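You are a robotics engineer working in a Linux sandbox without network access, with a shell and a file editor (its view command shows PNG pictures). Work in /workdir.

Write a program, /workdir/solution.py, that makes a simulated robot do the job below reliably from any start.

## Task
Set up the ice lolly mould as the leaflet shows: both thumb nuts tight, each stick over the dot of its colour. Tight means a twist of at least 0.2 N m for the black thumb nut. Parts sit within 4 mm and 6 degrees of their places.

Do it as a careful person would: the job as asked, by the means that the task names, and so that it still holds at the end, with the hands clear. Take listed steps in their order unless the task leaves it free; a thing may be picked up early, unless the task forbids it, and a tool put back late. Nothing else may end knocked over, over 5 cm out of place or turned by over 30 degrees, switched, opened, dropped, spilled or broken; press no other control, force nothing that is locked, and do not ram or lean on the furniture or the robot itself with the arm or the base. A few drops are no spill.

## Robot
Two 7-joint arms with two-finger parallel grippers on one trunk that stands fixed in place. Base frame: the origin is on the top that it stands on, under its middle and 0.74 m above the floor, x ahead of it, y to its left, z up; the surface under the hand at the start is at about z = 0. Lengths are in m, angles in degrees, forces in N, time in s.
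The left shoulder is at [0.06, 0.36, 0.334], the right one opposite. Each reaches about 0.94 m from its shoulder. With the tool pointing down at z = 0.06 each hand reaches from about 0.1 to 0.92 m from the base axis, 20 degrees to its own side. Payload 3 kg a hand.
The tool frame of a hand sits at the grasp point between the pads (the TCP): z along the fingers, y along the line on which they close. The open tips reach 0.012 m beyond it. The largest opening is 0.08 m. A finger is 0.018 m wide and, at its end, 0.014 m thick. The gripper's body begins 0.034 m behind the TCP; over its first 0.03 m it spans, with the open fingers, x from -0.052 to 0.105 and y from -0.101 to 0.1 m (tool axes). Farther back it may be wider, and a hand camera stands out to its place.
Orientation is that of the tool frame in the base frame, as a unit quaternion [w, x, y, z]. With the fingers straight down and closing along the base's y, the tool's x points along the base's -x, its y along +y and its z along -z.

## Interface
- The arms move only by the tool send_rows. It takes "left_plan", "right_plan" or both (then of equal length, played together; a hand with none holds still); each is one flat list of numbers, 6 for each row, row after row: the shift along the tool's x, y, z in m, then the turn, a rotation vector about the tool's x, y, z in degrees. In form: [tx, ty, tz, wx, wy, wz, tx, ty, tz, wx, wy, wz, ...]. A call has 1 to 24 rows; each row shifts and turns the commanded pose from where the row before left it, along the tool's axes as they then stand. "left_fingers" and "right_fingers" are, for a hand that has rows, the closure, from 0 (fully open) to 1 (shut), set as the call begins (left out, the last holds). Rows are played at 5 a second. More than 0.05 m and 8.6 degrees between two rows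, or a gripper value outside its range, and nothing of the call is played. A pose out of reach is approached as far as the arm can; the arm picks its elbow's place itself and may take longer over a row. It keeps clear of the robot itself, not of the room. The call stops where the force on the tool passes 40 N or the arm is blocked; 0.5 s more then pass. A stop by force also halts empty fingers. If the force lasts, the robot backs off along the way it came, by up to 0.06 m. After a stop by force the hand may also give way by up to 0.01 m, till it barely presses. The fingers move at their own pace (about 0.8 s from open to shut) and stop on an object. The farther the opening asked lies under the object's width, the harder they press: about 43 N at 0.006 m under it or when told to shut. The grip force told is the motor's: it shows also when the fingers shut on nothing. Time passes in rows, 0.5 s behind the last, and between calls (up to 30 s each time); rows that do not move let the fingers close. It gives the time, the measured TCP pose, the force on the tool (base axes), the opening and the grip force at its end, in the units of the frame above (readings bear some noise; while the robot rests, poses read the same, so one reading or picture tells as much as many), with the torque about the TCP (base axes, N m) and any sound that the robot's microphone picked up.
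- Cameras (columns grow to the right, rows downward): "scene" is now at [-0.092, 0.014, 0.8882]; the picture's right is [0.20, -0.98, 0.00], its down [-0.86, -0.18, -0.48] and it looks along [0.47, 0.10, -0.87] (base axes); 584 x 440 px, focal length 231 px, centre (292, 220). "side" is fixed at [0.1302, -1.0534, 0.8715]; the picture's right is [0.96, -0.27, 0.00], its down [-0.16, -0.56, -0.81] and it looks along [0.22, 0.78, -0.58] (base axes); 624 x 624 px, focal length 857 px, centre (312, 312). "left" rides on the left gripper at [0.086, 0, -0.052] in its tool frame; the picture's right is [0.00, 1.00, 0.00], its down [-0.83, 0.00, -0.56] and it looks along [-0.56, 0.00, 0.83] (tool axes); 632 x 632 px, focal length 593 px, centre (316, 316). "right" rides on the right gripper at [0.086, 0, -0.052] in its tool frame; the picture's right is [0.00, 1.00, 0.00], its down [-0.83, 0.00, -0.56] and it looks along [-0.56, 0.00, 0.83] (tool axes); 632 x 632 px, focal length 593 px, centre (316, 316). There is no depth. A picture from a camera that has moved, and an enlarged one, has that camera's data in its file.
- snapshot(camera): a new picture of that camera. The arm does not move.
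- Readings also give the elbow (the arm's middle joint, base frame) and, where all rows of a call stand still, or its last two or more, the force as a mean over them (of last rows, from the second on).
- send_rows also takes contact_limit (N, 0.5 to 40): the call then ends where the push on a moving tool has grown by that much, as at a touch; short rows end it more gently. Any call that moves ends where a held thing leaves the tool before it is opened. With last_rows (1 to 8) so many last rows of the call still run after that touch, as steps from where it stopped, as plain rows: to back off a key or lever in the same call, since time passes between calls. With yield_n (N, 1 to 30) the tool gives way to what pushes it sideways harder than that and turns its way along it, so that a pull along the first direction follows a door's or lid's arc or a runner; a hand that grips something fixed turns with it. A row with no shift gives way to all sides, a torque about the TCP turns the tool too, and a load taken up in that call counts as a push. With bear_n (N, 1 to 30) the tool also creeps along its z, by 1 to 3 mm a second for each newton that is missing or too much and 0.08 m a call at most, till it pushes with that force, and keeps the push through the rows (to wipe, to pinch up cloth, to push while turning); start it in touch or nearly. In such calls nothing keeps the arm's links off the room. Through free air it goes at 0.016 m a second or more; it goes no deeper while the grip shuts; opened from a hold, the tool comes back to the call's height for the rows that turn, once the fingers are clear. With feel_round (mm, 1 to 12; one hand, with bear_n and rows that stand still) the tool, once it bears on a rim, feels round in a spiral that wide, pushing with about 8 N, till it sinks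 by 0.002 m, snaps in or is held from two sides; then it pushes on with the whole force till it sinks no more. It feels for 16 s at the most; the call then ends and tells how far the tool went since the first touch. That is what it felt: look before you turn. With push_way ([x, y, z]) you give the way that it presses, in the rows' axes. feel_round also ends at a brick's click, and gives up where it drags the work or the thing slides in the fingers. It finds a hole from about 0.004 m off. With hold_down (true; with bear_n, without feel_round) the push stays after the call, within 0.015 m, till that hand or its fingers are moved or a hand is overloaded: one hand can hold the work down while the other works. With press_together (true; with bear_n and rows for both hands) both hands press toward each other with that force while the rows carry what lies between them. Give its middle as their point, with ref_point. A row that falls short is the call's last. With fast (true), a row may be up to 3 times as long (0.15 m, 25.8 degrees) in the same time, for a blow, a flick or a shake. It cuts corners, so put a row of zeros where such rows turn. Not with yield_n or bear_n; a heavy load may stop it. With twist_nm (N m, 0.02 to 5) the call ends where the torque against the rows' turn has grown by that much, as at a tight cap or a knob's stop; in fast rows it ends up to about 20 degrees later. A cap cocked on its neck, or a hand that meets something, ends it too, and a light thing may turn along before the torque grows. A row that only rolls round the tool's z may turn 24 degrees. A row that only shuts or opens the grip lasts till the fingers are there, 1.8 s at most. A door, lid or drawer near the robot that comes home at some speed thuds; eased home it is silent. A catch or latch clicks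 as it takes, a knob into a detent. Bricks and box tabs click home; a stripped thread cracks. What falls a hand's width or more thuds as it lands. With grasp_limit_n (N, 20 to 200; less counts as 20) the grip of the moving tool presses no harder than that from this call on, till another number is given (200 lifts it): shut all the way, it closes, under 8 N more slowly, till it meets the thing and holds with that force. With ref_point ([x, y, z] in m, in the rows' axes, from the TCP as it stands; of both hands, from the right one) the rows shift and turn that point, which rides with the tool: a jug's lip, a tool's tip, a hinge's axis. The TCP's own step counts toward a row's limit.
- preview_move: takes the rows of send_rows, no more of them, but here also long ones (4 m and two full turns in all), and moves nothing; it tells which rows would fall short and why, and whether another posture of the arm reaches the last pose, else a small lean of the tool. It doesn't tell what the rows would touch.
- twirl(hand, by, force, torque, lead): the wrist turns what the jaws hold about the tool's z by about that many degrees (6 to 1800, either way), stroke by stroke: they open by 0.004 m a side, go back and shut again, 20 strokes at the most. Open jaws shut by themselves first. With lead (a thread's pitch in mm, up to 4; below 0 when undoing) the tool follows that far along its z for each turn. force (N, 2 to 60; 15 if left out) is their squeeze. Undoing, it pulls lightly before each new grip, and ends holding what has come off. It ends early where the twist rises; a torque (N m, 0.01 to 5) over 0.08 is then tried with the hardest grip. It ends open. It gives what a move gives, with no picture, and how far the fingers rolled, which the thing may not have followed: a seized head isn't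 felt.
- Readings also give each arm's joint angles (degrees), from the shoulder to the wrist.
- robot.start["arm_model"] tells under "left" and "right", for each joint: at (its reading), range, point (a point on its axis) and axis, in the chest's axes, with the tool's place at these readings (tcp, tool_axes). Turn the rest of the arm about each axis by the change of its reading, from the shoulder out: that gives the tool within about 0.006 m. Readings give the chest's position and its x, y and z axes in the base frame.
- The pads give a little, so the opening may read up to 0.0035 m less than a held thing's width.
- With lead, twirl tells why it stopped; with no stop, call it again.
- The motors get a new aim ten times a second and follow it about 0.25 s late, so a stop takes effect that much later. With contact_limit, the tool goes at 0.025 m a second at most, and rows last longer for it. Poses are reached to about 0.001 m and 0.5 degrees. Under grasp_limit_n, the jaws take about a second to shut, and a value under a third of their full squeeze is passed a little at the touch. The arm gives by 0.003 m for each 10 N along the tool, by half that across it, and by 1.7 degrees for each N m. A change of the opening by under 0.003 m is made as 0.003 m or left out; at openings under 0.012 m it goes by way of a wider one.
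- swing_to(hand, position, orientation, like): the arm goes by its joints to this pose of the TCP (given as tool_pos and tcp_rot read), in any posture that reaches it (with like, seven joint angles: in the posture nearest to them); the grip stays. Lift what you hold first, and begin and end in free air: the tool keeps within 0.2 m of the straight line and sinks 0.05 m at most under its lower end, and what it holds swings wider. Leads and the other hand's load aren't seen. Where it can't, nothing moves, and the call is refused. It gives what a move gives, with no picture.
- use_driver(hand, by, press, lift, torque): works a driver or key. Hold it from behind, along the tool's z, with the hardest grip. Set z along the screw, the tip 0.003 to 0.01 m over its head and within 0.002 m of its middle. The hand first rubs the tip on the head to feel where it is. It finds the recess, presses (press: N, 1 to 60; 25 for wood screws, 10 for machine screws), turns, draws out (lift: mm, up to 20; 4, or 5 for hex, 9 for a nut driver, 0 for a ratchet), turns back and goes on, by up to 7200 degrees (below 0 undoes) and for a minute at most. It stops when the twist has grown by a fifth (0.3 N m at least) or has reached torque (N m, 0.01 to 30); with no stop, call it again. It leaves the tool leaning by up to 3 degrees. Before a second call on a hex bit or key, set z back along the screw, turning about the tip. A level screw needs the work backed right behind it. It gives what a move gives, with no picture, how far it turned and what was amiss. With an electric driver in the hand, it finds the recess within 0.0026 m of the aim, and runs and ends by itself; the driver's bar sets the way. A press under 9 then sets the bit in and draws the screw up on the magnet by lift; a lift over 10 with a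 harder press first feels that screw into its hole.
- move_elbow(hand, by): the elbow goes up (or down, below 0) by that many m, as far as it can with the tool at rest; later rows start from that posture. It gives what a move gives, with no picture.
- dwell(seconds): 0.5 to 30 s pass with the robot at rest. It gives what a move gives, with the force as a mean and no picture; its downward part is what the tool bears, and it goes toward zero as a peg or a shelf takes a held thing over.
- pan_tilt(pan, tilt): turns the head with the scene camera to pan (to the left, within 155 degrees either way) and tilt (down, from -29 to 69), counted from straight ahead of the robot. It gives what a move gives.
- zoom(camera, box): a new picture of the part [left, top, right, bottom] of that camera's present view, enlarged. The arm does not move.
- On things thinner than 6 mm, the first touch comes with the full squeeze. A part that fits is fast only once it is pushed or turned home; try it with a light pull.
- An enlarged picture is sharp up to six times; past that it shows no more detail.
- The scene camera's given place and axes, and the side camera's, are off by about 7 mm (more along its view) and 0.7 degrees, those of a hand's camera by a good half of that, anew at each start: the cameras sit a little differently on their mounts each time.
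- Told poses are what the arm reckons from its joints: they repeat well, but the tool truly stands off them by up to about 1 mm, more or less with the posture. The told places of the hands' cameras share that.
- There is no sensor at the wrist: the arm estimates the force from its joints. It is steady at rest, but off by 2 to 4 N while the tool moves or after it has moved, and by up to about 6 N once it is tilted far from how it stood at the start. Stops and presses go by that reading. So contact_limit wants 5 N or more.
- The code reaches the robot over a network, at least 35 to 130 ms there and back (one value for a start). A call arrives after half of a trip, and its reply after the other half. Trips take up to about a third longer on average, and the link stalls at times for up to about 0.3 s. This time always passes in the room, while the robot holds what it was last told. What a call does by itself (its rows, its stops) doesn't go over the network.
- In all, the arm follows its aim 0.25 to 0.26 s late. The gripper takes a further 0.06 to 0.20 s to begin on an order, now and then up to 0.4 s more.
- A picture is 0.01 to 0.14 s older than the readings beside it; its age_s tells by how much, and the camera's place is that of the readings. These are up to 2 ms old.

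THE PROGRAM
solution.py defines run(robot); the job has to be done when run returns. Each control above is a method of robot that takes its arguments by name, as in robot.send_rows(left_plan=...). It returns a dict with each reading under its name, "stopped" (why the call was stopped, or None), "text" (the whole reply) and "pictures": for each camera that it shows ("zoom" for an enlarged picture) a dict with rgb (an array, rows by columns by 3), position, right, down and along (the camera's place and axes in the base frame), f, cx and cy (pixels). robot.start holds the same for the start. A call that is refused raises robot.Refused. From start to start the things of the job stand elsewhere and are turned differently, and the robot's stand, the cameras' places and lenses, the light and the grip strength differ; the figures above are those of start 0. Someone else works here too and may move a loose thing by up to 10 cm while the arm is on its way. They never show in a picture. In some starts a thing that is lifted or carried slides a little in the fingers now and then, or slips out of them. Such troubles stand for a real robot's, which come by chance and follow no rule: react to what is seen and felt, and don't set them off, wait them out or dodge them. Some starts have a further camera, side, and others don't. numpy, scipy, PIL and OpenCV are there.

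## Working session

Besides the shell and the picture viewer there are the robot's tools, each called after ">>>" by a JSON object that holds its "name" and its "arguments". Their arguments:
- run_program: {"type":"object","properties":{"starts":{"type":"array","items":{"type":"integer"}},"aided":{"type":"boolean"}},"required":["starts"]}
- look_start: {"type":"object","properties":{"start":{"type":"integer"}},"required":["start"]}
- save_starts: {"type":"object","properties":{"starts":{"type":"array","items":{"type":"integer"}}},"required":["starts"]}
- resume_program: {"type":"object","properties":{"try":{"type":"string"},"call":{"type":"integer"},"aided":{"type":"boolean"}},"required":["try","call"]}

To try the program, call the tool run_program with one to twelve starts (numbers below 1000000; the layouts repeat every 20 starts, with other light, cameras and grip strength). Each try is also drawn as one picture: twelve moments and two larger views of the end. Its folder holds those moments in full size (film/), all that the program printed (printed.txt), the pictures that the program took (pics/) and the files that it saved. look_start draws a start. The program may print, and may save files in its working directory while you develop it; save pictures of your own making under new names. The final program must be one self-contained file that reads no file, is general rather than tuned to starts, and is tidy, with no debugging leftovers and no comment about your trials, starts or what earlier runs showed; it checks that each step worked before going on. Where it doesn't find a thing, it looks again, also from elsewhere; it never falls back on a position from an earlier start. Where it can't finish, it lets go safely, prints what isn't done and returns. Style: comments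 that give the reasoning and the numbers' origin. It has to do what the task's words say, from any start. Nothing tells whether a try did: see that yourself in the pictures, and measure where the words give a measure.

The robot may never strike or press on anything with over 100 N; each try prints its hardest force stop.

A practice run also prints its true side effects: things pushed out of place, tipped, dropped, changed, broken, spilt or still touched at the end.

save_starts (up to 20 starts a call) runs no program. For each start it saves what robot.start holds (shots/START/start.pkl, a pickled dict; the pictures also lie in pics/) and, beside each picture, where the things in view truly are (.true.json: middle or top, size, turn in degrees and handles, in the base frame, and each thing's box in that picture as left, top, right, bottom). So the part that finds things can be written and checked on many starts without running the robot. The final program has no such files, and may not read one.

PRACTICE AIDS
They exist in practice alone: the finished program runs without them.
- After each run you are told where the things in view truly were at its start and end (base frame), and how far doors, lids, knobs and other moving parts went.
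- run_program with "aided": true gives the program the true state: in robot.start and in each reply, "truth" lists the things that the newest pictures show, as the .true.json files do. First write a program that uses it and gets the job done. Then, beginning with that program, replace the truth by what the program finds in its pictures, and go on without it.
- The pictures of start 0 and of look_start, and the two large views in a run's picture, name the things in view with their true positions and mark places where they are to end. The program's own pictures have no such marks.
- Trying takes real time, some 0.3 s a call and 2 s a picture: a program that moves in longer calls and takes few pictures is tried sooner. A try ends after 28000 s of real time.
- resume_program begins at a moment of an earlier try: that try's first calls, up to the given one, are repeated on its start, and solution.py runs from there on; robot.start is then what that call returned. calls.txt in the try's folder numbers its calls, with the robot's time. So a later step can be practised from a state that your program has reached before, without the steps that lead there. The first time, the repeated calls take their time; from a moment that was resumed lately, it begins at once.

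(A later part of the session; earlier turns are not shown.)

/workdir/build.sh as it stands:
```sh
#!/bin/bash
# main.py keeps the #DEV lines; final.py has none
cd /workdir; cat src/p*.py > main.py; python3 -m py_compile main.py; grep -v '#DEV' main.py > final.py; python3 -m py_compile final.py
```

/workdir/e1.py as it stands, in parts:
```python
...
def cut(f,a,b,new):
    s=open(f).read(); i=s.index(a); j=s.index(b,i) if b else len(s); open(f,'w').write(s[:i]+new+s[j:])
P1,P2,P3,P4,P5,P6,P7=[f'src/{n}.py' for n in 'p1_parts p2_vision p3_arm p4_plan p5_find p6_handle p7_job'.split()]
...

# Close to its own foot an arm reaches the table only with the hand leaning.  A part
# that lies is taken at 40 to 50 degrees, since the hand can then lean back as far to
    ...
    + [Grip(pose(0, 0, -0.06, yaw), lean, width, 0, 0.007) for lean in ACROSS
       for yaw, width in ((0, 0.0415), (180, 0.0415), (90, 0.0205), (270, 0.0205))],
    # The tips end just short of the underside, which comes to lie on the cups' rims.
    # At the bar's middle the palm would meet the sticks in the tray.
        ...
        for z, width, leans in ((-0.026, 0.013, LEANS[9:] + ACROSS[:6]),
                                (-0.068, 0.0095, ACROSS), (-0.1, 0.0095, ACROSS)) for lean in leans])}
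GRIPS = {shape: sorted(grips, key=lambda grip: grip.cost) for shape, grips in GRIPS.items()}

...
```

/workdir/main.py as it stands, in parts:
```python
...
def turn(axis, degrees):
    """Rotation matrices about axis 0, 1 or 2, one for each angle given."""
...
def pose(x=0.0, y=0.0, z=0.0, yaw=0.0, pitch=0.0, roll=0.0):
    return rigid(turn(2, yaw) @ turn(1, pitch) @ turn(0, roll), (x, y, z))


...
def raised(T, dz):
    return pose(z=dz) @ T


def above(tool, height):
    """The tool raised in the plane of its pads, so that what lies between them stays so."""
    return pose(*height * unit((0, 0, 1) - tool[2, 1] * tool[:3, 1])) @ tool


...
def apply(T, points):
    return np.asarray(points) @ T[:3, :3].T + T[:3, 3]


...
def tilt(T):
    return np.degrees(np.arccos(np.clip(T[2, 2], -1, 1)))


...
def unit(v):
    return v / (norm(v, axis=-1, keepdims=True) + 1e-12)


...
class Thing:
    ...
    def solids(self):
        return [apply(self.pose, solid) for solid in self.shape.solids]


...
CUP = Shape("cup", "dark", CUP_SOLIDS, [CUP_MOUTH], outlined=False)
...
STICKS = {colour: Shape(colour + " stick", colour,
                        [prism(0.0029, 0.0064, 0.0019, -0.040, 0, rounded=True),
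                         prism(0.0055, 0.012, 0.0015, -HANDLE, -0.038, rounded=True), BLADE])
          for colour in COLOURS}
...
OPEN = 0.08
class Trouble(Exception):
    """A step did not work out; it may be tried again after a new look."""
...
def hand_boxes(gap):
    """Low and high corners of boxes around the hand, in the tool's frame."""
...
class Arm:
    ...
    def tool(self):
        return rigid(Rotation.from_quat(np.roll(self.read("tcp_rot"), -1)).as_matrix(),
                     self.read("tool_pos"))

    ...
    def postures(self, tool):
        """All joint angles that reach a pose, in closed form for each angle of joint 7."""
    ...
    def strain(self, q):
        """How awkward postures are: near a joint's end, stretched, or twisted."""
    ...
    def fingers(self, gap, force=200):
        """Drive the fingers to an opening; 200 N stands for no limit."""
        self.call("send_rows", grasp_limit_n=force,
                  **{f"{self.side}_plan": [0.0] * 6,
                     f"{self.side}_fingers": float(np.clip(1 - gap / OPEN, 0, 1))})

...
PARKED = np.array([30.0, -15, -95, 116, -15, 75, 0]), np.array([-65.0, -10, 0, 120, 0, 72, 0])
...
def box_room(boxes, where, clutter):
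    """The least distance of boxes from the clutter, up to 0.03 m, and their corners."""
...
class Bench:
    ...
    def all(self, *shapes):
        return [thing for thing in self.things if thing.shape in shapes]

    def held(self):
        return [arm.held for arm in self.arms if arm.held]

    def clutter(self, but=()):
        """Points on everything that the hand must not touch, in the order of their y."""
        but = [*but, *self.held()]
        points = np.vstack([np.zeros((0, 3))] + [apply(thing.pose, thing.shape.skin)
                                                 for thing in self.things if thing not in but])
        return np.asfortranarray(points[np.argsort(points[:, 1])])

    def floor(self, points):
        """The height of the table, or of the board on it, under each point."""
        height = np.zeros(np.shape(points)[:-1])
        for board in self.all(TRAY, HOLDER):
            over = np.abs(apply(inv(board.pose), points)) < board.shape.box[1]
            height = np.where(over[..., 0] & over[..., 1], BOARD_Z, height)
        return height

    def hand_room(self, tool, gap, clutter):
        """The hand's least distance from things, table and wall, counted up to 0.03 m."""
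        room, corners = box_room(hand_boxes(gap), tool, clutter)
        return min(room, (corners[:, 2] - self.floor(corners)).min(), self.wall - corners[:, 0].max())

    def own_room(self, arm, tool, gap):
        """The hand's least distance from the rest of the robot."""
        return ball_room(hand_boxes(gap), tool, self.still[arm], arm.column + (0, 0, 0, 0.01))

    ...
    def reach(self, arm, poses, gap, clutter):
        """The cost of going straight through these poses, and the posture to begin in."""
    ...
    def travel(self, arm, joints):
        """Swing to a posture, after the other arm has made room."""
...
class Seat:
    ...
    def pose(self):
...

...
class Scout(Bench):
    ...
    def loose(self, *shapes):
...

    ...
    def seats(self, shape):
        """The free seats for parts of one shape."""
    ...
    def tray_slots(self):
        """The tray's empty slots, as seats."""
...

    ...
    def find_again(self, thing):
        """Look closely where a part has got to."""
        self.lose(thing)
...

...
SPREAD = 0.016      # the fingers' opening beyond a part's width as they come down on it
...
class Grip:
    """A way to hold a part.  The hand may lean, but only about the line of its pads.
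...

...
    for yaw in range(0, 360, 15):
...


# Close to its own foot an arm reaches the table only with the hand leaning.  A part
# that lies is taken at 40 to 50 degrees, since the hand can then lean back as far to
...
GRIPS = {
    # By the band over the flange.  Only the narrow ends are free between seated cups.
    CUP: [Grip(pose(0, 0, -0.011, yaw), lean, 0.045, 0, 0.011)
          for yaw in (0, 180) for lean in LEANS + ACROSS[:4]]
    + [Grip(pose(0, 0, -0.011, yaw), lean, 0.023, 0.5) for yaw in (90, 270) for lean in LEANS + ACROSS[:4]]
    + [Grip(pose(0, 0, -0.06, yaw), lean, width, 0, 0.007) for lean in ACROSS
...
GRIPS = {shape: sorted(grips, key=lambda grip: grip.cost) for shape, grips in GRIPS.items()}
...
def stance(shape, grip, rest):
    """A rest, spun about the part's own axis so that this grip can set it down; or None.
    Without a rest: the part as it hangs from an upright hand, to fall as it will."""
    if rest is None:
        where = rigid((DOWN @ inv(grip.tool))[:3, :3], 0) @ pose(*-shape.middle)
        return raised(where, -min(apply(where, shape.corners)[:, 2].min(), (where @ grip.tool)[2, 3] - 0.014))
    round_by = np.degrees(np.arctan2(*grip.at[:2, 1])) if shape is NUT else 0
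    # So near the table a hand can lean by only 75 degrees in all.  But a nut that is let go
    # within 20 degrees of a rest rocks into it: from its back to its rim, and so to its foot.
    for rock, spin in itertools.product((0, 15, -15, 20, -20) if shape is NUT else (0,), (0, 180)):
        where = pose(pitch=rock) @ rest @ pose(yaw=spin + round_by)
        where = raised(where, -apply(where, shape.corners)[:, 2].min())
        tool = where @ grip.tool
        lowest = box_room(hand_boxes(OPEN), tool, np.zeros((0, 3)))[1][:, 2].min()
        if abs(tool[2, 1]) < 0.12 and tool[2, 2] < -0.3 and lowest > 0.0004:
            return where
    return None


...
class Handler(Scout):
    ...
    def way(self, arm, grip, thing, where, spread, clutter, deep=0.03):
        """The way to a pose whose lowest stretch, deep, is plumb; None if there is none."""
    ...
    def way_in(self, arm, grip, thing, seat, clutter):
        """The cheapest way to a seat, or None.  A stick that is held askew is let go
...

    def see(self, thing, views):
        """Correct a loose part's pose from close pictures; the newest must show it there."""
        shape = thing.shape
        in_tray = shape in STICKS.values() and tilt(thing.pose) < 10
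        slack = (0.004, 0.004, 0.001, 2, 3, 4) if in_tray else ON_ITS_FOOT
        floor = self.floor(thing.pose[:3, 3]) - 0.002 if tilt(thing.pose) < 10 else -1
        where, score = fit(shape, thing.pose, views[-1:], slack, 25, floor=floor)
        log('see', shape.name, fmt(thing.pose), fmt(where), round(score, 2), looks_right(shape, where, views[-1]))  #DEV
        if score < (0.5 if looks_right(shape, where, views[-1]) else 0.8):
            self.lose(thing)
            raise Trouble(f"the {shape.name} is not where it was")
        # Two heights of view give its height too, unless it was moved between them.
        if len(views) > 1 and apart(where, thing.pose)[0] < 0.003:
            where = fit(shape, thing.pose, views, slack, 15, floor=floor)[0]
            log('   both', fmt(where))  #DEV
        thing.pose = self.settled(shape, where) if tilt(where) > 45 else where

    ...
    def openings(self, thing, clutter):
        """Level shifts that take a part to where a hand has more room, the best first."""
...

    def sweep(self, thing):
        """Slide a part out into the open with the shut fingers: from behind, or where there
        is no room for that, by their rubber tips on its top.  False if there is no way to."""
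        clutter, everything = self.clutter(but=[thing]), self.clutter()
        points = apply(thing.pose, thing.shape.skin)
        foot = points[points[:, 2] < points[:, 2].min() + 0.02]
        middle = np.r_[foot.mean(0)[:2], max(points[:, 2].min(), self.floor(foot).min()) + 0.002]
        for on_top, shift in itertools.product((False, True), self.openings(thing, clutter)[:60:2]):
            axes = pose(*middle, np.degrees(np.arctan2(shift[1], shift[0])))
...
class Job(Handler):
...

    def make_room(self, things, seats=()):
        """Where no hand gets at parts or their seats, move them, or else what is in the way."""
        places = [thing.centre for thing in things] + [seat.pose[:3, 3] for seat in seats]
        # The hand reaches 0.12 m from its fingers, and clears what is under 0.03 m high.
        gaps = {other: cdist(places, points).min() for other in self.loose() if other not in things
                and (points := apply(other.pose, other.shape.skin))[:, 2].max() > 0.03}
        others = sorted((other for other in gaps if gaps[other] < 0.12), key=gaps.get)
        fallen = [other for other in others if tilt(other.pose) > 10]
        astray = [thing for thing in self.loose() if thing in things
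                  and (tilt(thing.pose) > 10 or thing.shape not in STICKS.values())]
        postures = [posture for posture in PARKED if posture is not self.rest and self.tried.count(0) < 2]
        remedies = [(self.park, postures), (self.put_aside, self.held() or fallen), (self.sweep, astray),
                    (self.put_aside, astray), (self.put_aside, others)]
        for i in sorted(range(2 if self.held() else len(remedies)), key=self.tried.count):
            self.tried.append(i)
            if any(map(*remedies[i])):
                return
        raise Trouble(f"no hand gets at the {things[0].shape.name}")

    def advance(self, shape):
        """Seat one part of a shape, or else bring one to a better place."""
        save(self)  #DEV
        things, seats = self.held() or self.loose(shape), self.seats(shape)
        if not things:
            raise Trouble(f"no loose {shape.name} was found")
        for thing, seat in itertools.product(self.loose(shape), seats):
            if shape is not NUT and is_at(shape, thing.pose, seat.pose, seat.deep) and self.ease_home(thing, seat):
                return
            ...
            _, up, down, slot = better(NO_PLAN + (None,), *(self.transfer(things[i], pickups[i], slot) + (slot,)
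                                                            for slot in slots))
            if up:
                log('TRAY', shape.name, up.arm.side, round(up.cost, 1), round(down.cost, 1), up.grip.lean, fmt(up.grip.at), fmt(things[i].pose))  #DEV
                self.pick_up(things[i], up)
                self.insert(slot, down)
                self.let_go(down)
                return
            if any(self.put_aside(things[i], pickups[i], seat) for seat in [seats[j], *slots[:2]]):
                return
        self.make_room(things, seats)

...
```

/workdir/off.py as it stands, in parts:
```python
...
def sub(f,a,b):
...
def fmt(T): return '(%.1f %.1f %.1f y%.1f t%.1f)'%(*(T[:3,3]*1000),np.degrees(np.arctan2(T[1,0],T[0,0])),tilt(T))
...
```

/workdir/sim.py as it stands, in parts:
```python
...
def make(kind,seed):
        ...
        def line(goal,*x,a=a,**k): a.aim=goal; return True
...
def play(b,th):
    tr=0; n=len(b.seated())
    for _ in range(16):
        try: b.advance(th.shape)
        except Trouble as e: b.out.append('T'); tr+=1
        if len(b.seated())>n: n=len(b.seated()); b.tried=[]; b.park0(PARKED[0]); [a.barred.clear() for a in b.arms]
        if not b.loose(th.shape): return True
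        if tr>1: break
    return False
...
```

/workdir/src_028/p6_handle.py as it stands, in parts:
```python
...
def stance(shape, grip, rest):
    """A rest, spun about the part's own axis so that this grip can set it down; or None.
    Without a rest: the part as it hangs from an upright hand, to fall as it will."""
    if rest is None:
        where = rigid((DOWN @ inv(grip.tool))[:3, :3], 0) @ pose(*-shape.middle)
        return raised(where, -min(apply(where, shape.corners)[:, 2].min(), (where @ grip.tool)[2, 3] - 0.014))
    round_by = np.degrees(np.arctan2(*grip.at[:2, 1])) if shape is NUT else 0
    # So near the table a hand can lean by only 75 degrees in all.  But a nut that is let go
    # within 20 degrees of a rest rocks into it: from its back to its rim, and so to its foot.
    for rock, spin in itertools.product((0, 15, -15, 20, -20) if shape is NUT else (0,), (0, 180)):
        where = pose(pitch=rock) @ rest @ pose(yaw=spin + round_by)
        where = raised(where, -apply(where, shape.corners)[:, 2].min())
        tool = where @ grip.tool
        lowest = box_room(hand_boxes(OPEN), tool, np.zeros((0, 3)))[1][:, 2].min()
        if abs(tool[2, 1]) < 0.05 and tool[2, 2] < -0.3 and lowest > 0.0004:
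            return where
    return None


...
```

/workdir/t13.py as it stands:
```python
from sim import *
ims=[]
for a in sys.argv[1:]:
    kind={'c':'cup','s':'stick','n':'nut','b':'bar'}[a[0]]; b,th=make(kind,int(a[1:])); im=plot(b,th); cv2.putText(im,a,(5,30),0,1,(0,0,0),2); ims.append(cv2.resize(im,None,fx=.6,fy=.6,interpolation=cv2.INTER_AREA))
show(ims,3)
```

View /workdir/v/a.png

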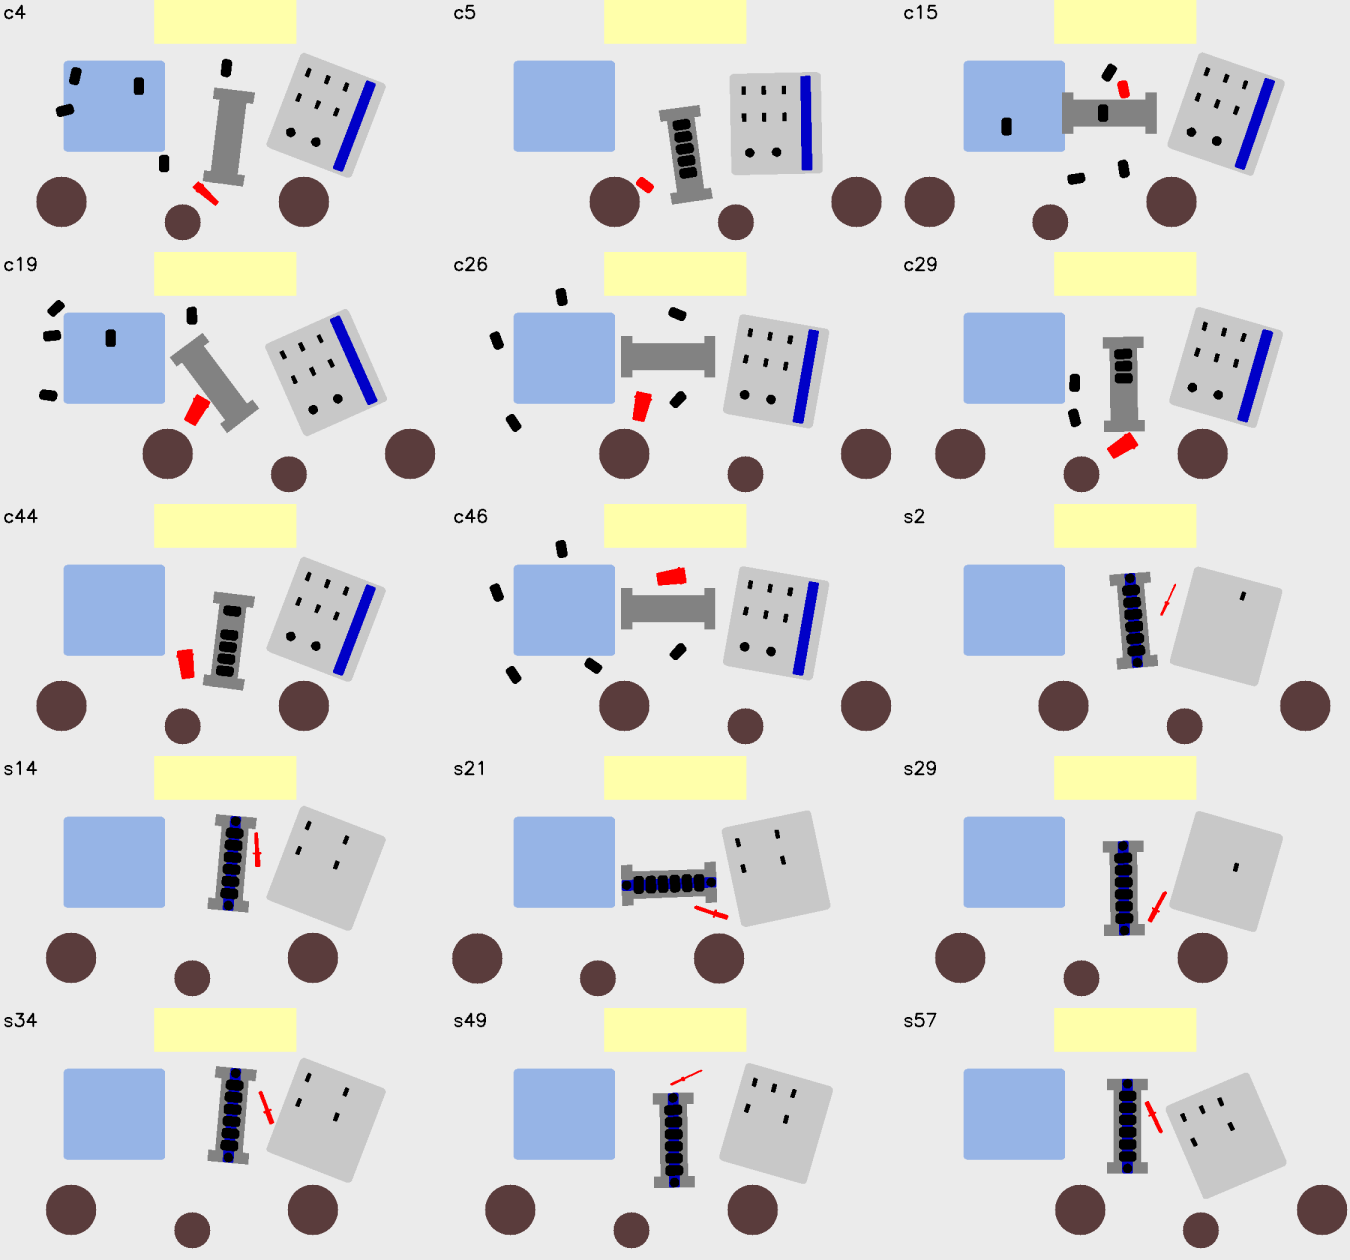

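```bash
cd /workdir && export OMP_NUM_THREADS=1 && cat a.txt b.txt | cut -c1-170 | grep -v "OK.* [0-9]s$"; grep -c OK a.txt b.txt; cat > e2.py <<'EOF'
from e1 import *
sub(P6,'''# Close to its own foot an arm''','''def rim_grips(shape):
    """Grips from all round on a cup's flange or a stick's collar, with the pads closing along
    the part.  If it lies alongside the frame, the palm has room only this way."""
    body, rim = shape.solids[:2]
    for yaw in range(0, 360, 15):
        ahead, aside, height = (rim @ turn(2, yaw)).T
        wall = (body @ turn(2, yaw))[:, 0].max()
        at = pose(yaw=yaw) @ pose(wall, aside[ahead > wall].mean(), height.mean(), pitch=90)
        if ahead.max() > wall + 0.0028:
            yield from (Grip(at @ pose(yaw=side), 0, np.ptp(height), 12) for side in (90, -90))


# Close to its own foot an arm''')
sub(P6,'''(90, 0.0205), (270, 0.0205))],''','''(90, 0.0205), (270, 0.0205))]
    + [*rim_grips(CUP)],''')
sub(P6,''' for lean in leans])}''',''' for lean in leans]
        + [*rim_grips(STICKS["pink"])])}''')
sub(P6,'abs(tool[2, 1]) < 0.05 and','abs(tool[2, 1]) < 0.12 and')
EOF
python3 e2.py && ./build.sh && (timeout 500 python3 sim.py cup = 4 5 15 19 20 26 29 44 46 > a.txt 2>&1 & timeout 500 python3 sim.py stick = 2 14 21 29 34 37 49 57 > b.txt 2>&1; wait); cat a.txt b.txt | cut -c1-220
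```

```text
nut 2 OK   r2 [323  27] aside:nut2 aside:nut1 seatr-40 13s
nut 5 OK   r2 [178  42] seatr0 park sweep[218  42] aside:nut2 aside:nut1 seatr-40 17s
nut 10 FAIL r2 [123 -17] seatl0 park park T T 13s
nut 14 OK   r2 [ 401 -240] park aside:stick1 aside:nut2 aside:nut1 seatl-40 18s
nut 16 OK   r1 [ 223 -445] park aside:stick1 park sweep[ 213 -407] sweep[ 197 -349] sweep[ 197 -209] aside:nut1 seatr-45 20s
nut 17 FAIL r2 [61 31] seatr0 park park T T 2s
nut 18 OK   r2 [ 198 -231] aside:nut2 aside:nut1 seatl-40 18s
nut 19 FAIL r2 [108   3] seatl10 park park T T 23s
nut 21 FAIL r2 [ 307 -367] seatr25 park aside:stick1 park aside:stick0 T T 9s
nut 24 FAIL r1 [ 195 -288] park park sweep[ 156 -299] T T 17s
nut 26 OK   r2 [244 -66] seatl0 aside:nut1 seatr-45 11s
nut 29 OK   r2 [ 252 -391] seatl0 aside:nut2 aside:nut1 seatl-40 12s
nut 30 OK   r2 [302 110] seatl0 aside:nut1 seatr-40 11s
nut 34 FAIL r1 [ 248 -169] seatl0 park park sweep[ 259 -207] sweep[ 319 -207] sweep[ 357 -218] aside:stick1 sweep[ 425 -218] sweep[ 405 -252] aside:stick0 sweep[ 439 -286
nut 35 OK   r1 [ 273 -461] seatl25 park aside:stick1 park sweep[ 203 -582] sweep[ 186 -648] sweep[ 251 -665] sweep[ 186 -648] sweep[ 251 -665] sweep[ 186 -648] sweep[ 251
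nut 36 FAIL r2 [ 252 -389] seatr20 aside:nut2 aside:nut2 aside:nut2 aside:nut2 aside:nut2 aside:nut2 aside:nut2 aside:nut2 aside:nut2 aside:nut2 aside:nut2 aside:nut2 asi
nut 38 OK   r2 [ 299 -288] seatl0 aside:nut1 aside:nut1 seatl-40 15s
bar 1 FAIL r0 [ 236 -600] park aside:nut0 park aside:nut0 T T 20s
bar 3 FAIL r0 [ 201 -163] park aside:nut0 park aside:nut0 T T 27s
bar 4 FAIL r0 [ 227 -324] park aside:nut0 park aside:nut0 T T 25s
bar 5 FAIL r1 [153 -31] park aside:nut0 park aside:nut0 T T 13s
bar 6 OK   r0 [189 -49] park sweep[223 -15] aside:nut0 park aside:nut0 aside:stick1 sweep[210 -62] seatl15 28s
bar 13 FAIL r0 [ 482 -388] park aside:stick0 park aside:stick0 sweep[ 494 -342] aside:stick0 T T 19s
bar 14 FAIL r0 [ 366 -208] park sweep[ 434 -208] park sweep[ 502 -208] T T 10s
bar 15 OK   r0 [ 218 -583] park aside:nut0 park aside:stick0 sweep[ 260 -607] seatr15 14s
bar 16 FAIL r0 [ 330 -426] park aside:stick1 park aside:stick1 sweep[ 282 -426] aside:nut0 sweep[ 234 -426] T T 27s
bar 18 FAIL r0 [ 221 -317] park aside:nut0 park aside:nut0 T T 26s
bar 21 FAIL r1 [ 411 -690] park sweep[ 343 -690] park sweep[ 277 -708] sweep[ 211 -725] sweep[ 163 -677] sweep[  97 -660] sweep[ 165 -660] aside:nut0 sweep[ 165 -728] swe
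bar 22 OK   r0 [192 -53] park sweep[226 -19] aside:nut0 park sweep[284  15] seatr0 10s
bar 24 OK   r0 [ 311 -291] park aside:nut0 park aside:stick0 sweep[ 264 -303] seatl0 19s
bar 25 OK   r0 [246  -9] park aside:nut0 park aside:stick1 aside:stick0 sweep[212 -43] seatr0 26s
bar 26 OK   r0 [376  51] park aside:stick1 park aside:stick0 aside:stick1 sweep[422  38] seatr30 19s
a.txt:33
b.txt:21
cup 4 FAIL r2 [ 84 -70] seatl0 seatl0 seatl0 seatr0 seatr10 park park T T 15s
cup 5 FAIL r3 [111 270] park park T T 17s
cup 15 FAIL r3 [ 396 -218] seatr0 seatl0 seatl0 seatl-20 park sweep[ 456 -218] park sweep[ 456 -158] sweep[456 -98] sweep[ 456 -158] sweep[456 -98] sweep[ 456 -158] sweep[456 -98] sweep[ 456 -158] aside:cup3 sweep[150 -2
cup 19 FAIL r1 [190 275] seatr0 seatl-20 seatl25 seatl30 seatl40 park park T T 30s
cup 20 FAIL r3 [198  68] seatr0 seatr0 seatl0 seatr-10 seatl10 park sweep[114 153] aside:cup3 park sweep[441   5] aside:cup3 sweep[441   5] aside:cup3 sweep[441  74] sweep[441  14] sweep[441  74] 21s
cup 26 FAIL r1 [201 310] seatr0 seatr0 seatl0 seatl0 seatl10 park park sweep[234 344] T T 29s
cup 29 OK   r1 [  83 -121] seatl0 seatl10 park aside:cup1 aside:cup0 seatl0 6s
cup 44 OK   r1 [185 -11] aside:cup1 aside:cup0 seatl0 6s
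cup 46 OK   r1 [444 221] seatr0 seatl0 seatl0 seatl10 aside:cup0 seatr0 aside:cup1 seatl-30 20s
stick 2 OK   r1 [377  48] seatr0 park sweep[445  48] aside:stick1 aside:stick1 seatl-50 25s
stick 14 FAIL r0 [ 383 -193] park park T T 12s
stick 21 FAIL r0 [ 196 -337] park park T T 10s
stick 29 FAIL r0 [ 213 -227] seatr25 park park sweep[ 172 -203] T T 11s
stick 34 OK   r0 [ 365 -220] park aside:stick1 aside:stick0 seatl-45s35 8s
stick 37 OK   r0 [392 114] seatr0 park sweep[426  94] aside:stick0 aside:stick0 aside:stick0 tray seatr-20 25s
stick 49 FAIL r1 [ 455 -163] seatr10 park sweep[ 455 -115] park T T 9s
stick 57 FAIL r0 [336 141] seatr0 park aside:stick1 park T T 10s
```

```bash
cd /workdir && export OMP_NUM_THREADS=1 && cat > t14.py <<'EOF'
# why is there no pickup?
from sim import *
import collections
def why(b,th):
    cl=b.clutter(but=[th]); C=collections.Counter(); E=np.zeros((0,3))
    for g in GRIPS[th.shape]:
        tool=th.pose@g.tool; gap=g.width+SPREAD; tag='rim ' if g.cost>=12 else ''
        if tool[2,2]>-.3 or b.hand_room(tool,gap,E)<.0004: continue
        if b.hand_room(tool,gap,cl)<.0004:
            C[tag+'hit '+','.join(sorted({t.shape.name.split()[-1]+'*'*(t.seat is not None) for t in b.things if t is not th and b.hand_room(tool,gap,b.clutter(but=[x for x in b.things if x is not t]))<.0004}))]+=1; continue
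        for a in b.arms:
            P=[above(tool,.03),above(tool,.015),tool]
            r='plumbhit' if any(b.hand_room(t,gap,cl)<.0004 for t in P) else 'own' if min(b.own_room(a,t,gap) for t in P)<0 else 'ik' if not (a.strain(a.postures(tool))<10).any() else 'links' if b.reach(a,P,gap,cl)[1] is None else 'top' if not b.way(a,g,th,th.pose,SPREAD,cl) else 'OK'
            C[tag+a.side[0]+':'+r]+=1
    return dict(C)
if __name__=='__main__':
  for a in sys.argv[1:]:
    b,th=make({'c':'cup','s':'stick','n':'nut','b':'bar'}[a[0]],int(a[1:]))
    for t,s in zip([t for t in b.loose(th.shape) if t is not th],b.seats(th.shape)): t.pose,t.seat=s.pose,s.index
    print(a,why(b,th))
EOF
python3 t14.py s14 s21 s29 s49 s57 c4 c5 c19 c26 n10 n17 n19 n21 n24 n34 b1 b3 b4 b5 b13 b14 b16 b18 b21
```

```text
s14 {'hit bar*,cup*,frame,nut*': 9, 'hit bar*,cup*,frame': 1, 'hit bar*,cup*,frame,stick*': 12, 'hit bar*,cup*,frame,tray': 1, 'rim hit stick': 1, 'rim hit bar*,cup*,frame,stick*': 1, 'rim hit bar*,cup*,frame,nut*,stick*': 2}
s21 {'l:own': 3, 'r:own': 3, 'hit frame': 2, 'hit bar*,frame,nut*': 4, 'hit bar*,cup*,frame,nut*': 3, 'hit bar*,cup*,frame,nut*,stick*': 5, 'hit bar*,cup*,frame,stick*': 1, 'rim hit bar*,cup*,frame,nut*': 2, 'rim l:own': 2, 'rim r:own': 2}
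s29 {'hit bar*,cup*,frame,nut*': 1, 'hit bar*,cup*,frame,nut*,stick*': 4, 'hit bar*,cup*,frame,stick*': 8, 'hit bar*,cup*,frame': 2, 'hit cup*,frame,tray': 1, 'rim l:own': 1, 'rim r:own': 1, 'rim hit bar*,cup*,stick*': 1, 'rim hit bar*,cup*,frame,nut*,stick*': 2}
s49 {'hit bar*,cup*,frame,nut*': 7, 'hit bar*,frame,leaflet,nut*': 1, 'rim hit bar*,cup*,frame,nut*,stick*': 1, 'rim hit bar*,cup*,frame,nut*': 4, 'rim hit bar*,frame,nut*': 2, 'rim hit bar*,nut*': 2, 'rim hit bar*,leaflet,nut*': 1, 'rim hit leaflet': 2}
s57 {'hit bar*,cup*,frame,nut*': 5, 'hit bar*,cup*,frame,stick*': 2, 'hit bar*,cup*,frame,stick,stick*': 8, 'hit bar*,cup*,frame,nut*,stick*': 2, 'hit bar*,cup*,frame,nut*,stick,stick*': 2, 'hit bar*,cup*,frame,stick': 4, 'rim hit bar*,cup*,frame,nut*,stick*': 2, 'rim hit bar*,cup*,frame,stick*': 1, 'rim hit frame': 1}
c4 {'hit frame': 6, 'hit cup*,frame': 12, 'rim l:own': 7, 'rim r:own': 7, 'rim hit frame': 2, 'rim hit cup*,frame': 5}
c5 {'hit cup*,frame': 4, 'l:own': 4, 'r:own': 4}
c19 {'hit cup*,frame': 13, 'l:own': 4, 'r:own': 4, 'rim hit cup*,frame,holder': 1, 'rim hit cup*,frame': 12}
c26 {'hit cup*,frame': 8, 'hit frame': 1, 'l:own': 7, 'r:own': 7, 'rim hit cup*,frame': 4, 'rim l:own': 2, 'rim r:own': 2, 'rim hit frame': 6}
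n10 {'hit bar*,cup*,frame': 60, 'hit frame': 18, 'hit bar*,frame': 11, 'l:plumbhit': 2, 'r:plumbhit': 2, 'l:own': 16, 'r:own': 16, 'hit cup*,frame': 5}
n17 {'l:own': 94, 'r:own': 94, 'hit tray': 2}
n19 {'l:own': 65, 'r:own': 65, 'hit bar*,frame': 13, 'hit frame': 2, 'hit tray': 3, 'hit bar*,cup*,frame': 3}
n21 {'hit bar*,cup*,frame': 20, 'hit bar*,cup*,frame,stick': 6}
n24 {}
n34 {'hit bar*,cup*,frame': 6}
b1 {}
b3 {'hit cup*,frame': 6, 'hit cup*,frame,stick': 1, 'hit cup*,frame,nut,stick': 1, 'hit frame,stick': 1}
b4 {'hit frame,tray': 1, 'hit cup*,frame,tray': 2, 'hit frame,nut,tray': 1}
b5 {}
b13 {}
b14 {'hit cup*,frame,stick': 20, 'hit cup*,frame': 22, 'hit cup*,frame,leaflet': 2, 'hit frame': 1, 'hit frame,leaflet': 3}
b16 {}
b18 {'hit cup*,frame,stick,tray': 2, 'hit frame,nut,stick,tray': 1, 'hit frame,stick,tray': 1}
b21 {}
```

```bash
cd /workdir && export OMP_NUM_THREADS=1 && cat > e2.py <<'EOF'
from e1 import *
sub(P6,'''            yield from (Grip(at @ pose(yaw=side), 0, np.ptp(height), 12) for side in (90, -90))
''','''            yield from (Grip(at @ pose(0, off, 0, side), 0, np.ptp(height), 12)
                        for side in (90, -90) for off in (-0.004, 0.004))
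''')
sub(P6,'''    def see(self, thing, views):''','''    def in_reach(self, thing, where, clutter):
        """Whether any hand could take a part up from this pose."""
        return any(self.way(arm, grip, thing, where, SPREAD, clutter)
                   for grip in GRIPS[thing.shape] for arm in self.arms)

    def see(self, thing, views):''')
cut(P6,'    def sweep(',None,'''    def plan_push(self, thing, shift, on_top):
        """The arm, its posture and the tool's pose to begin a push with; or None."""
        clutter, everything = self.clutter(but=[thing]), self.clutter()
        points = apply(thing.pose, thing.shape.skin)
        foot = points[points[:, 2] < points[:, 2].min() + 0.02]
        axes = pose(*foot.mean(0)[:2], max(points[:, 2].min(), self.floor(foot).min()) + 0.002,
                    np.degrees(np.arctan2(shift[1], shift[0])))
        ahead, aside, _ = apply(inv(axes), foot).T
        tips = pose(*thing.centre) if on_top else axes @ pose(ahead[np.abs(aside) < 0.022].min(initial=0) - 0.023)
        for lean, yaw in itertools.product((0, 25, -25, 45, -45, 65), range(0, 360, 30)):
            start = tips @ Grip(pose(yaw=yaw), lean, 0).tool
            down = [raised(start, z) for z in (0.12, 0.09, 0.05, 0)]
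            if on_top or all(self.hand_room(tool, 0, everything) > 0.001 for tool in down[::-1]):
                path = down + [pose(*t * shift) @ start for t in (0.33, 0.67)] + [pose(*shift) @ T for T in down[::-1]]
                for arm in self.arms:
                    if (joints := self.reach(arm, path, 0, clutter)[1]) is not None:
                        return arm, joints, start
        return None

    def sweep(self, thing, into_reach=False):
        """Slide a part toward the open with the shut fingers: from behind, or where there
        is no room for that, by their rubber tips on its top.  False if there is no way to."""
        clutter = self.clutter(but=[thing])
        shifts = (shift for shift in self.openings(thing, clutter)[::2]
                  if not into_reach or self.in_reach(thing, pose(*shift) @ thing.pose, clutter))
        for on_top, shift in itertools.product((False, True), itertools.islice(shifts, 30)):
            shift = shift + 0.008 * unit(shift) * (not on_top)      # the fingers begin that far behind it
            if plan := self.plan_push(thing, shift, on_top):
                arm, joints, start = plan
                log('PUSH', thing.shape.name, arm.side, on_top, into_reach, (1000 * shift).round(), fmt(start))  #DEV
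                arm.fingers(0.002)
                self.travel(arm, joints)
                arm.barred.append(start)        # if it does no good, another push may
                arm.line(raised(start, 0.05))
                arm.line(start, 0.01, touch=5)
                arm.line(pose(*shift) @ arm.aim, 0.025, touch=12)
                thing.pose = pose(*(arm.aim - start)[:2, 3]) @ thing.pose
                arm.line(raised(arm.aim, 0.12), 0.1)
                self.find_again(thing)
                return True
        return False

''')
cut(P7,'    def make_room(','    def advance(','''    def obstacles(self, thing, others):
        """The fewest of the others that must go for a hand to get at a part; none if that won't do."""
        def helps(gone):
            return self.in_reach(thing, thing.pose, self.clutter(but=[thing, *gone]))

        if not helps(others):
            return []
        for other in others[::-1]:
            rest = [one for one in others if one is not other]
            others = rest if helps(rest) else others
        return others

    def make_room(self, things, seats=()):
        """Where no hand gets at parts or their seats, move them, or else what is in the way."""
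        places = [thing.centre for thing in things] + [seat.pose[:3, 3] for seat in seats]
        # The hand reaches 0.15 m from its fingers, and clears what is under 0.03 m high.
        gaps = {other: cdist(places, points).min() for other in self.loose() if other not in things
                and (points := apply(other.pose, other.shape.skin))[:, 2].max() > 0.03}
        others = sorted((other for other in gaps if gaps[other] < 0.15), key=gaps.get)
        fallen = [other for other in others if tilt(other.pose) > 10]
        astray = [thing for thing in self.loose() if thing in things
                  and (tilt(thing.pose) > 10 or thing.shape not in STICKS.values())]
        # Each remedy with what it applies to, and how often it is worth trying.  The sure ones come first.
        remedies = [(self.park, [posture for posture in PARKED if posture is not self.rest], 1),
                    (self.put_aside, self.held(), 2),
                    (functools.partial(self.sweep, into_reach=True), astray, 4),
                    (self.put_aside, (other for thing in astray for other in self.obstacles(thing, others)), 4),
                    (self.put_aside, fallen, 3),
                    (self.sweep, astray, 4),
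                    (self.put_aside, astray, 1),
                    (self.put_aside, others, 3)]
        for i, (remedy, cases, limit) in enumerate(remedies[:2 if self.held() else None]):
            if self.tried.count(i) < limit and any(map(remedy, cases)):
                # Once anything has been moved, the idle arm's other posture is worth a new try.
                self.tried = [k for k in self.tried if k or not i] + [i]
                return
        raise Trouble(f"no hand gets at the {things[0].shape.name}")

''')
EOF
python3 e2.py && ./build.sh && sed -i 's/for _ in range(16):/for _ in range(24):/' sim.py && (timeout 550 sh -c 'python3 sim.py cup = 4 5 15 19 20 26 7 40 49 50; python3 sim.py bar = 1 3 4 13 14 16 18' > a.txt 2>&1 & timeout 550 sh -c 'python3 sim.py stick = 2 14 21 29 34 37 49 57; python3 sim.py nut = 10 17 19 21 24 34 35 36' > b.txt 2>&1; wait); cat a.txt b.txt | sed 's/park //g' | cut -c1-200
```

```text
cup 4 FAIL r2 [ 84 -70] seatl0 seatl0 seatl0 seatr0 seatr10 T T 20s
cup 5 FAIL r3 [111 270] T T 13s
cup 15 FAIL r3 [ 396 -218] seatr0 seatl0 seatl0 seatl-20 sweep[ 456 -218] sweep[ 440 -160] sweep[ 451 -121] sweep[ 435 -179] sweep[ 456 -102] sweep[ 456 -162] sweep[ 456 -222] sweep[ 456 -282] T T 21s
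cup 19 FAIL r1 [190 275] seatr0 seatl-20 seatl25 seatl30 seatl40 T T 28s
cup 20 OK   r3 [198  68] seatr0 seatr0 seatl0 seatr-10 seatl10 sweep[114 153] sweep[ 79 173] aside:cup2 aside:cup0 seatr0 19s
cup 26 FAIL r1 [201 310] seatr0 seatr0 seatl0 seatl0 seatl10 T T 39s
cup 7 OK   r3 [218  43] seatl0 sweep[148 164] sweep[108 164] sweep[143 184] sweep[132 146] sweep[ 98 166] sweep[ 32 183] sweep[-16 183] aside:cup1 aside:cup0 seatl0 35s
cup 40 OK   r1 [369  93] seatr0 seatr0 seatl0 seatr-10 seatl10 aside:cup1 aside:cup0 seatr0 17s
cup 49 OK   r1 [ 465 -128] seatl0 seatr0 sweep[ 465 -228] aside:cup1 aside:cup0 seatl0 8s
cup 50 FAIL r3 [386   1] seatr0 seatr0 seatl0 seatl10 sweep[416  53] sweep[392  12] sweep[346  -1] sweep[402  56] sweep[378  14] sweep[330  14] sweep[289 -10] aside:stick0 sweep[242 -22] aside:cup1 as
bar 1 FAIL r0 [ 236 -600] aside:nut0 aside:nut0 aside:stick0 T T 49s
bar 3 OK   r0 [ 201 -163] aside:nut0 aside:nut0 aside:stick0 sweep[ 153 -211] seatl0 51s
bar 4 FAIL r0 [ 227 -324] aside:nut0 aside:nut0 aside:stick1 T T 48s
bar 13 FAIL r0 [ 482 -388] aside:stick0 aside:stick0 sweep[ 494 -342] aside:stick0 T T 40s
bar 14 FAIL r0 [ 366 -208] sweep[ 434 -208] sweep[ 502 -208] aside:stick0 T T 29s
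stick 2 FAIL r1 [377  48] seatr0 sweep[445  48] sweep[411 -11] T T 43s
stick 14 FAIL r0 [ 383 -193] aside:stick1 sweep[ 443 -193] sweep[ 403 -193] T T 47s
stick 21 FAIL r0 [ 196 -337] T T 7s
stick 29 FAIL r0 [ 213 -227] seatr25 T T 13s
stick 34 OK   r0 [ 365 -220] aside:stick1 aside:stick0 seatl-45s35 6s
stick 37 FAIL r0 [392 114] seatr0 sweep[426  94] sweep[414 140] aside:stick0 sweep[ 608 -154] sweep[ 574 -213] sweep[ 608 -154] sweep[ 574 -213] sweep[ 608 -154] sweep[ 574 -213] T T 140s
stick 49 FAIL r1 [ 455 -163] seatr10 sweep[ 455 -115] T T 21s
stick 57 FAIL r0 [336 141] seatr0 aside:stick1 aside:stick0 T T 24s
nut 10 FAIL r2 [123 -17] seatl0 T T 18s
nut 17 FAIL r2 [61 31] seatr0 T T 2s
nut 19 FAIL r2 [108   3] seatl10 T T 23s
nut 21 FAIL r2 [ 307 -367] seatr25 aside:stick1 aside:stick0 aside:stick1 T T 15s
nut 24 FAIL r1 [ 195 -288] T T 14s
nut 34 FAIL r1 [ 248 -169] seatl0 T T 19s
nut 35 OK   r1 [ 273 -461] seatl25 aside:stick0 sweep[ 187 -511] sweep[ 154 -635] sweep[ 247 -689] aside:nut1 seatl-50 34s
```

```bash
cd /workdir && export OMP_NUM_THREADS=1 && cat > e2.py <<'EOF'
from e1 import *
sub(P6,'box_room(hand_boxes(OPEN), tool,','box_room(hand_boxes(grip.width + SPREAD), tool,')
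sub(P6,'''    + [*rim_grips(CUP)],''','''    + [Grip(pose(0, 0, -0.07, yaw, 180), lean, width, 6) for lean in (0, 25, -25)          # upside down
       for yaw, width in ((0, 0.0375), (180, 0.0375), (90, 0.017), (270, 0.017))]
    + [*rim_grips(CUP)],''')
sub(P7,'*slots[:2]]','*slots]')
EOF
python3 e2.py && ./build.sh && (timeout 550 sh -c 'python3 sim.py cup = 15 20 7 50 26; python3 t14.py s49 s57 s2' > a.txt 2>&1 & timeout 550 sh -c 'python3 sim.py stick = 2 14 37 49 57' > b.txt 2>&1; wait); cat a.txt b.txt | sed 's/park //g' | cut -c1-400
```

```text
cup 15 FAIL r3 [ 396 -218] seatr0 seatl0 seatl0 seatl-20 sweep[ 456 -218] sweep[ 456 -158] sweep[456 -98] sweep[ 456 -158] sweep[456 -98] sweep[ 456 -158] sweep[456 -98] sweep[ 456 -158] aside:cup3 T 41s
cup 20 OK   r3 [198  68] seatr0 seatr0 seatl0 seatr-10 seatl10 sweep[114 153] sweep[ 79 173] aside:cup2 aside:cup0 seatr0 24s
cup 7 OK   r3 [218  43] seatl0 sweep[148 164] sweep[108 164] sweep[ 84 123] sweep[ 50 182] aside:cup1 aside:cup0 seatl0 26s
cup 50 OK   r3 [386   1] seatr0 seatr0 seatl0 seatl10 sweep[416  53] sweep[392  12] sweep[346  -1] sweep[299  12] sweep[421  82] sweep[401  47] sweep[388   1] sweep[418  52] aside:cup1 aside:cup0 seatr0 41s
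cup 26 FAIL r1 [201 310] seatr0 seatr0 seatl0 seatl0 seatl10 T T 33s
s49 {'hit bar*,cup*,frame,nut*': 7, 'hit bar*,frame,leaflet,nut*': 1, 'rim hit bar*,cup*,frame,nut*,stick*': 3, 'rim hit bar*,cup*,frame,nut*': 6, 'rim hit bar*,frame,nut*': 7, 'rim hit bar*,nut*': 3, 'rim hit bar*,frame,leaflet,nut*': 1, 'rim hit leaflet': 6}
s57 {'hit bar*,cup*,frame,nut*': 5, 'hit bar*,cup*,frame,stick*': 2, 'hit bar*,cup*,frame,stick,stick*': 8, 'hit bar*,cup*,frame,nut*,stick*': 2, 'hit bar*,cup*,frame,nut*,stick,stick*': 2, 'hit bar*,cup*,frame,stick': 4, 'rim hit bar*,cup*,frame,stick*': 3, 'rim hit bar*,cup*,frame,nut*,stick*': 5, 'rim hit frame': 2, 'rim hit frame,stick': 1}
s2 {'hit bar*,cup*,frame,stick*': 8, 'rim l:OK': 3, 'rim r:OK': 3, 'rim hit frame': 2, 'rim hit bar*,cup*': 1, 'rim hit bar*,cup*,frame,stick*': 7, 'rim hit cup*,frame': 1, 'rim hit bar*,cup*,frame,nut*,stick*': 7}
stick 2 FAIL r1 [377  48] seatr0 sweep[445  48] sweep[411 -11] T T 81s
stick 14 OK   r0 [ 383 -193] aside:stick1 aside:stick0 seatl-45 7s
stick 37 FAIL r0 [392 114] seatr0 sweep[426  94] sweep[414 140] aside:stick0 sweep[ 608 -154] sweep[ 574 -213] sweep[ 608 -154] sweep[ 574 -213] sweep[ 608 -154] sweep[ 574 -213] T T 126s
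stick 49 FAIL r1 [ 455 -163] seatr10 sweep[ 455 -115] T T 19s
stick 57 FAIL r0 [336 141] seatr0 aside:stick1 aside:stick0 T T 23s
```

```bash
cd /workdir && export OMP_NUM_THREADS=1 && cat > e2.py <<'EOF'
from e1 import *
sub(P6,'abs(tool[2, 1]) < 0.12 and','abs(tool[2, 1]) < 0.16 and')
sub(P7,'''                    (self.put_aside, self.held(), 2),
''','''                    (self.put_aside, self.held() or astray, 2),
''')
sub(P7,'''                    (self.put_aside, astray, 1),
''','')
EOF
python3 e2.py && ./build.sh && cat > t15.py <<'EOF'
from t14 import *
for a in sys.argv[1:]:
    b,th=make({'c':'cup','s':'stick','n':'nut','b':'bar'}[a[0]],int(a[1:])); mr=b.make_room
    def m(things,seats=()):
        cl=b.clutter(but=things)
        for s in [*seats,*b.tray_slots()]: print('  seat',s.index,sorted({(a.side[0],g.lean,round(g.width*1000)) for a in b.arms for g in GRIPS[th.shape] if b.way_in(a,g,things[0],s,cl)})[:40:2])
        print('  ',b.out[-2:],fmt(things[0].pose),{k:v for k,v in why(b,things[0]).items() if 'hit' not in k})
        if len(b.out)>9: raise SystemExit
        mr(things,seats)
    b.make_room=m; print(play(b,th),b.out)
EOF
(timeout 300 python3 t15.py c15 > a.txt 2>&1 & timeout 300 python3 t15.py s37 > b.txt 2>&1; wait); cat a.txt | cut -c1-250 | head -12; cat b.txt | cut -c1-250 | grep -v "seat None" | tail -12;  grep "seat None" b.txt | tail -4 | cut -c1-250
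```

```text
  seat 1 [('l', -20, 45), ('l', 0, 45), ('l', 20, 45), ('l', 30, 45), ('r', -20, 45), ('r', 0, 45), ('r', 20, 45), ('r', 30, 45)]
   ['seatl0', 'seatl-20'] (395.9 -218.0 0.0 y101.3 t180.0) {'l:OK': 6, 'r:OK': 6}
  seat 1 [('l', -20, 45), ('l', 0, 45), ('l', 20, 45), ('l', 30, 45), ('r', -20, 45), ('r', 0, 45), ('r', 20, 45), ('r', 30, 45)]
   ['seatl-20', 'park'] (395.9 -218.0 0.0 y101.3 t180.0) {'l:OK': 6, 'r:OK': 6}
True ['seatr0', 'seatl0', 'seatl0', 'seatl-20', 'park', 'aside:cup3', 'aside:cup1', 'aside:cup0', 'seatl0']
  seat 0 [('l', -50, 6), ('l', -40, 6), ('l', -30, 6), ('l', 25, 6), ('l', 40, 6), ('l', 45, 6), ('l', 50, 6), ('r', -50, 6), ('r', -40, 6), ('r', -30, 6), ('r', -20, 6), ('r', 0, 6), ('r', 20, 6), ('r', 30, 6), ('r', 40, 13), ('r', 45, 13), ('r', 60
   ['park', 'aside:stick0'] (424.6 39.9 2.8 y-60.0 t94.0) {'l:OK': 3, 'r:OK': 3, 'rim l:OK': 3, 'rim r:OK': 3}
  seat 0 [('l', -50, 6), ('l', -40, 6), ('l', -30, 6), ('l', 25, 6), ('l', 40, 6), ('l', 45, 6), ('l', 50, 6), ('r', -50, 6), ('r', -40, 6), ('r', -30, 6), ('r', -20, 6), ('r', 40, 6), ('r', 45, 6), ('r', 50, 6)]
   ['aside:stick0', 'park'] (424.6 39.9 2.8 y-60.0 t94.0) {'l:OK': 3, 'r:OK': 3, 'rim l:OK': 3, 'rim r:OK': 3}
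  seat 0 [('l', -50, 6), ('l', -40, 6), ('l', -30, 6), ('l', 25, 6), ('l', 40, 6), ('l', 45, 6), ('l', 50, 6), ('r', -50, 6), ('r', -40, 6), ('r', -30, 6), ('r', -20, 6), ('r', 40, 6), ('r', 45, 6), ('r', 50, 6)]
   ['park', 'aside:stick0'] (424.6 39.9 2.8 y-60.0 t94.0) {'l:OK': 3, 'r:OK': 3, 'rim l:OK': 3, 'rim r:OK': 3}
  seat 0 [('l', -50, 6), ('l', -40, 6), ('l', -30, 6), ('l', 25, 6), ('l', 40, 6), ('l', 45, 6), ('l', 50, 6), ('r', -50, 6), ('r', -40, 6), ('r', -30, 6), ('r', -20, 6), ('r', 0, 6), ('r', 20, 6), ('r', 30, 6), ('r', 40, 13), ('r', 45, 13), ('r', 60
   ['aside:stick0', 'park'] (424.6 39.9 2.8 y-60.0 t94.0) {'l:OK': 3, 'r:OK': 3, 'rim l:OK': 3, 'rim r:OK': 3}
  seat 0 [('l', -50, 6), ('l', -40, 6), ('l', -30, 6), ('l', 25, 6), ('l', 40, 6), ('l', 45, 6), ('l', 50, 6), ('r', -50, 6), ('r', -40, 6), ('r', -30, 6), ('r', -20, 6), ('r', 0, 6), ('r', 20, 6), ('r', 30, 6), ('r', 40, 13), ('r', 45, 13), ('r', 60
   ['park', 'sweep[ 524 -132]'] (501.3 -86.8 2.8 y-63.5 t94.0) {'l:OK': 16, 'r:OK': 17, 'l:ik': 1, 'rim l:OK': 9, 'rim r:OK': 9, 'rim l:links': 1, 'rim r:links': 1}
  seat 0 [('l', -50, 6), ('l', -40, 6), ('l', -30, 6), ('l', 25, 6), ('l', 40, 6), ('l', 45, 6), ('l', 50, 6), ('r', -50, 6), ('r', -40, 6), ('r', -30, 6), ('r', -20, 6), ('r', 40, 6), ('r', 45, 6), ('r', 50, 6)]
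   ['sweep[ 524 -132]', 'park'] (501.3 -86.8 2.8 y-63.5 t94.0) {'l:OK': 16, 'r:OK': 17, 'l:ik': 1, 'rim l:OK': 9, 'rim r:OK': 9, 'rim l:links': 1, 'rim r:links': 1}
  seat None [('l', -50, 6), ('l', -40, 6), ('l', -30, 6), ('l', -20, 6), ('l', 0, 6), ('l', 20, 6), ('l', 30, 6), ('l', 40, 13), ('l', 50, 6), ('r', -50, 6), ('r', -40, 6), ('r', -30, 6), ('r', -20, 6), ('r', 0, 6), ('r', 20, 6), ('r', 30, 6), ('r', 
  seat None [('l', -50, 6), ('l', -40, 6), ('l', -30, 6), ('l', -20, 6), ('l', 0, 6), ('l', 20, 6), ('l', 30, 6), ('l', 40, 13), ('l', 50, 6), ('r', -50, 6), ('r', -40, 6), ('r', -30, 6), ('r', -20, 6), ('r', 0, 6), ('r', 20, 6), ('r', 30, 6), ('r', 
  seat None [('l', -50, 6), ('l', -40, 6), ('l', -30, 6), ('l', -20, 6), ('l', 0, 6), ('l', 20, 6), ('l', 30, 6), ('l', 40, 13), ('l', 50, 6), ('r', -50, 6), ('r', -40, 6), ('r', -30, 6), ('r', -20, 6), ('r', 0, 6), ('r', 20, 6), ('r', 30, 6), ('r', 
  seat None [('l', -50, 6), ('l', -40, 6), ('l', -30, 6), ('l', -20, 6), ('l', 0, 6), ('l', 20, 6), ('l', 30, 6), ('l', 40, 13), ('l', 50, 6), ('r', -50, 6), ('r', -40, 6), ('r', -30, 6), ('r', -20, 6), ('r', 0, 6), ('r', 20, 6), ('r', 30, 6), ('r', 
```

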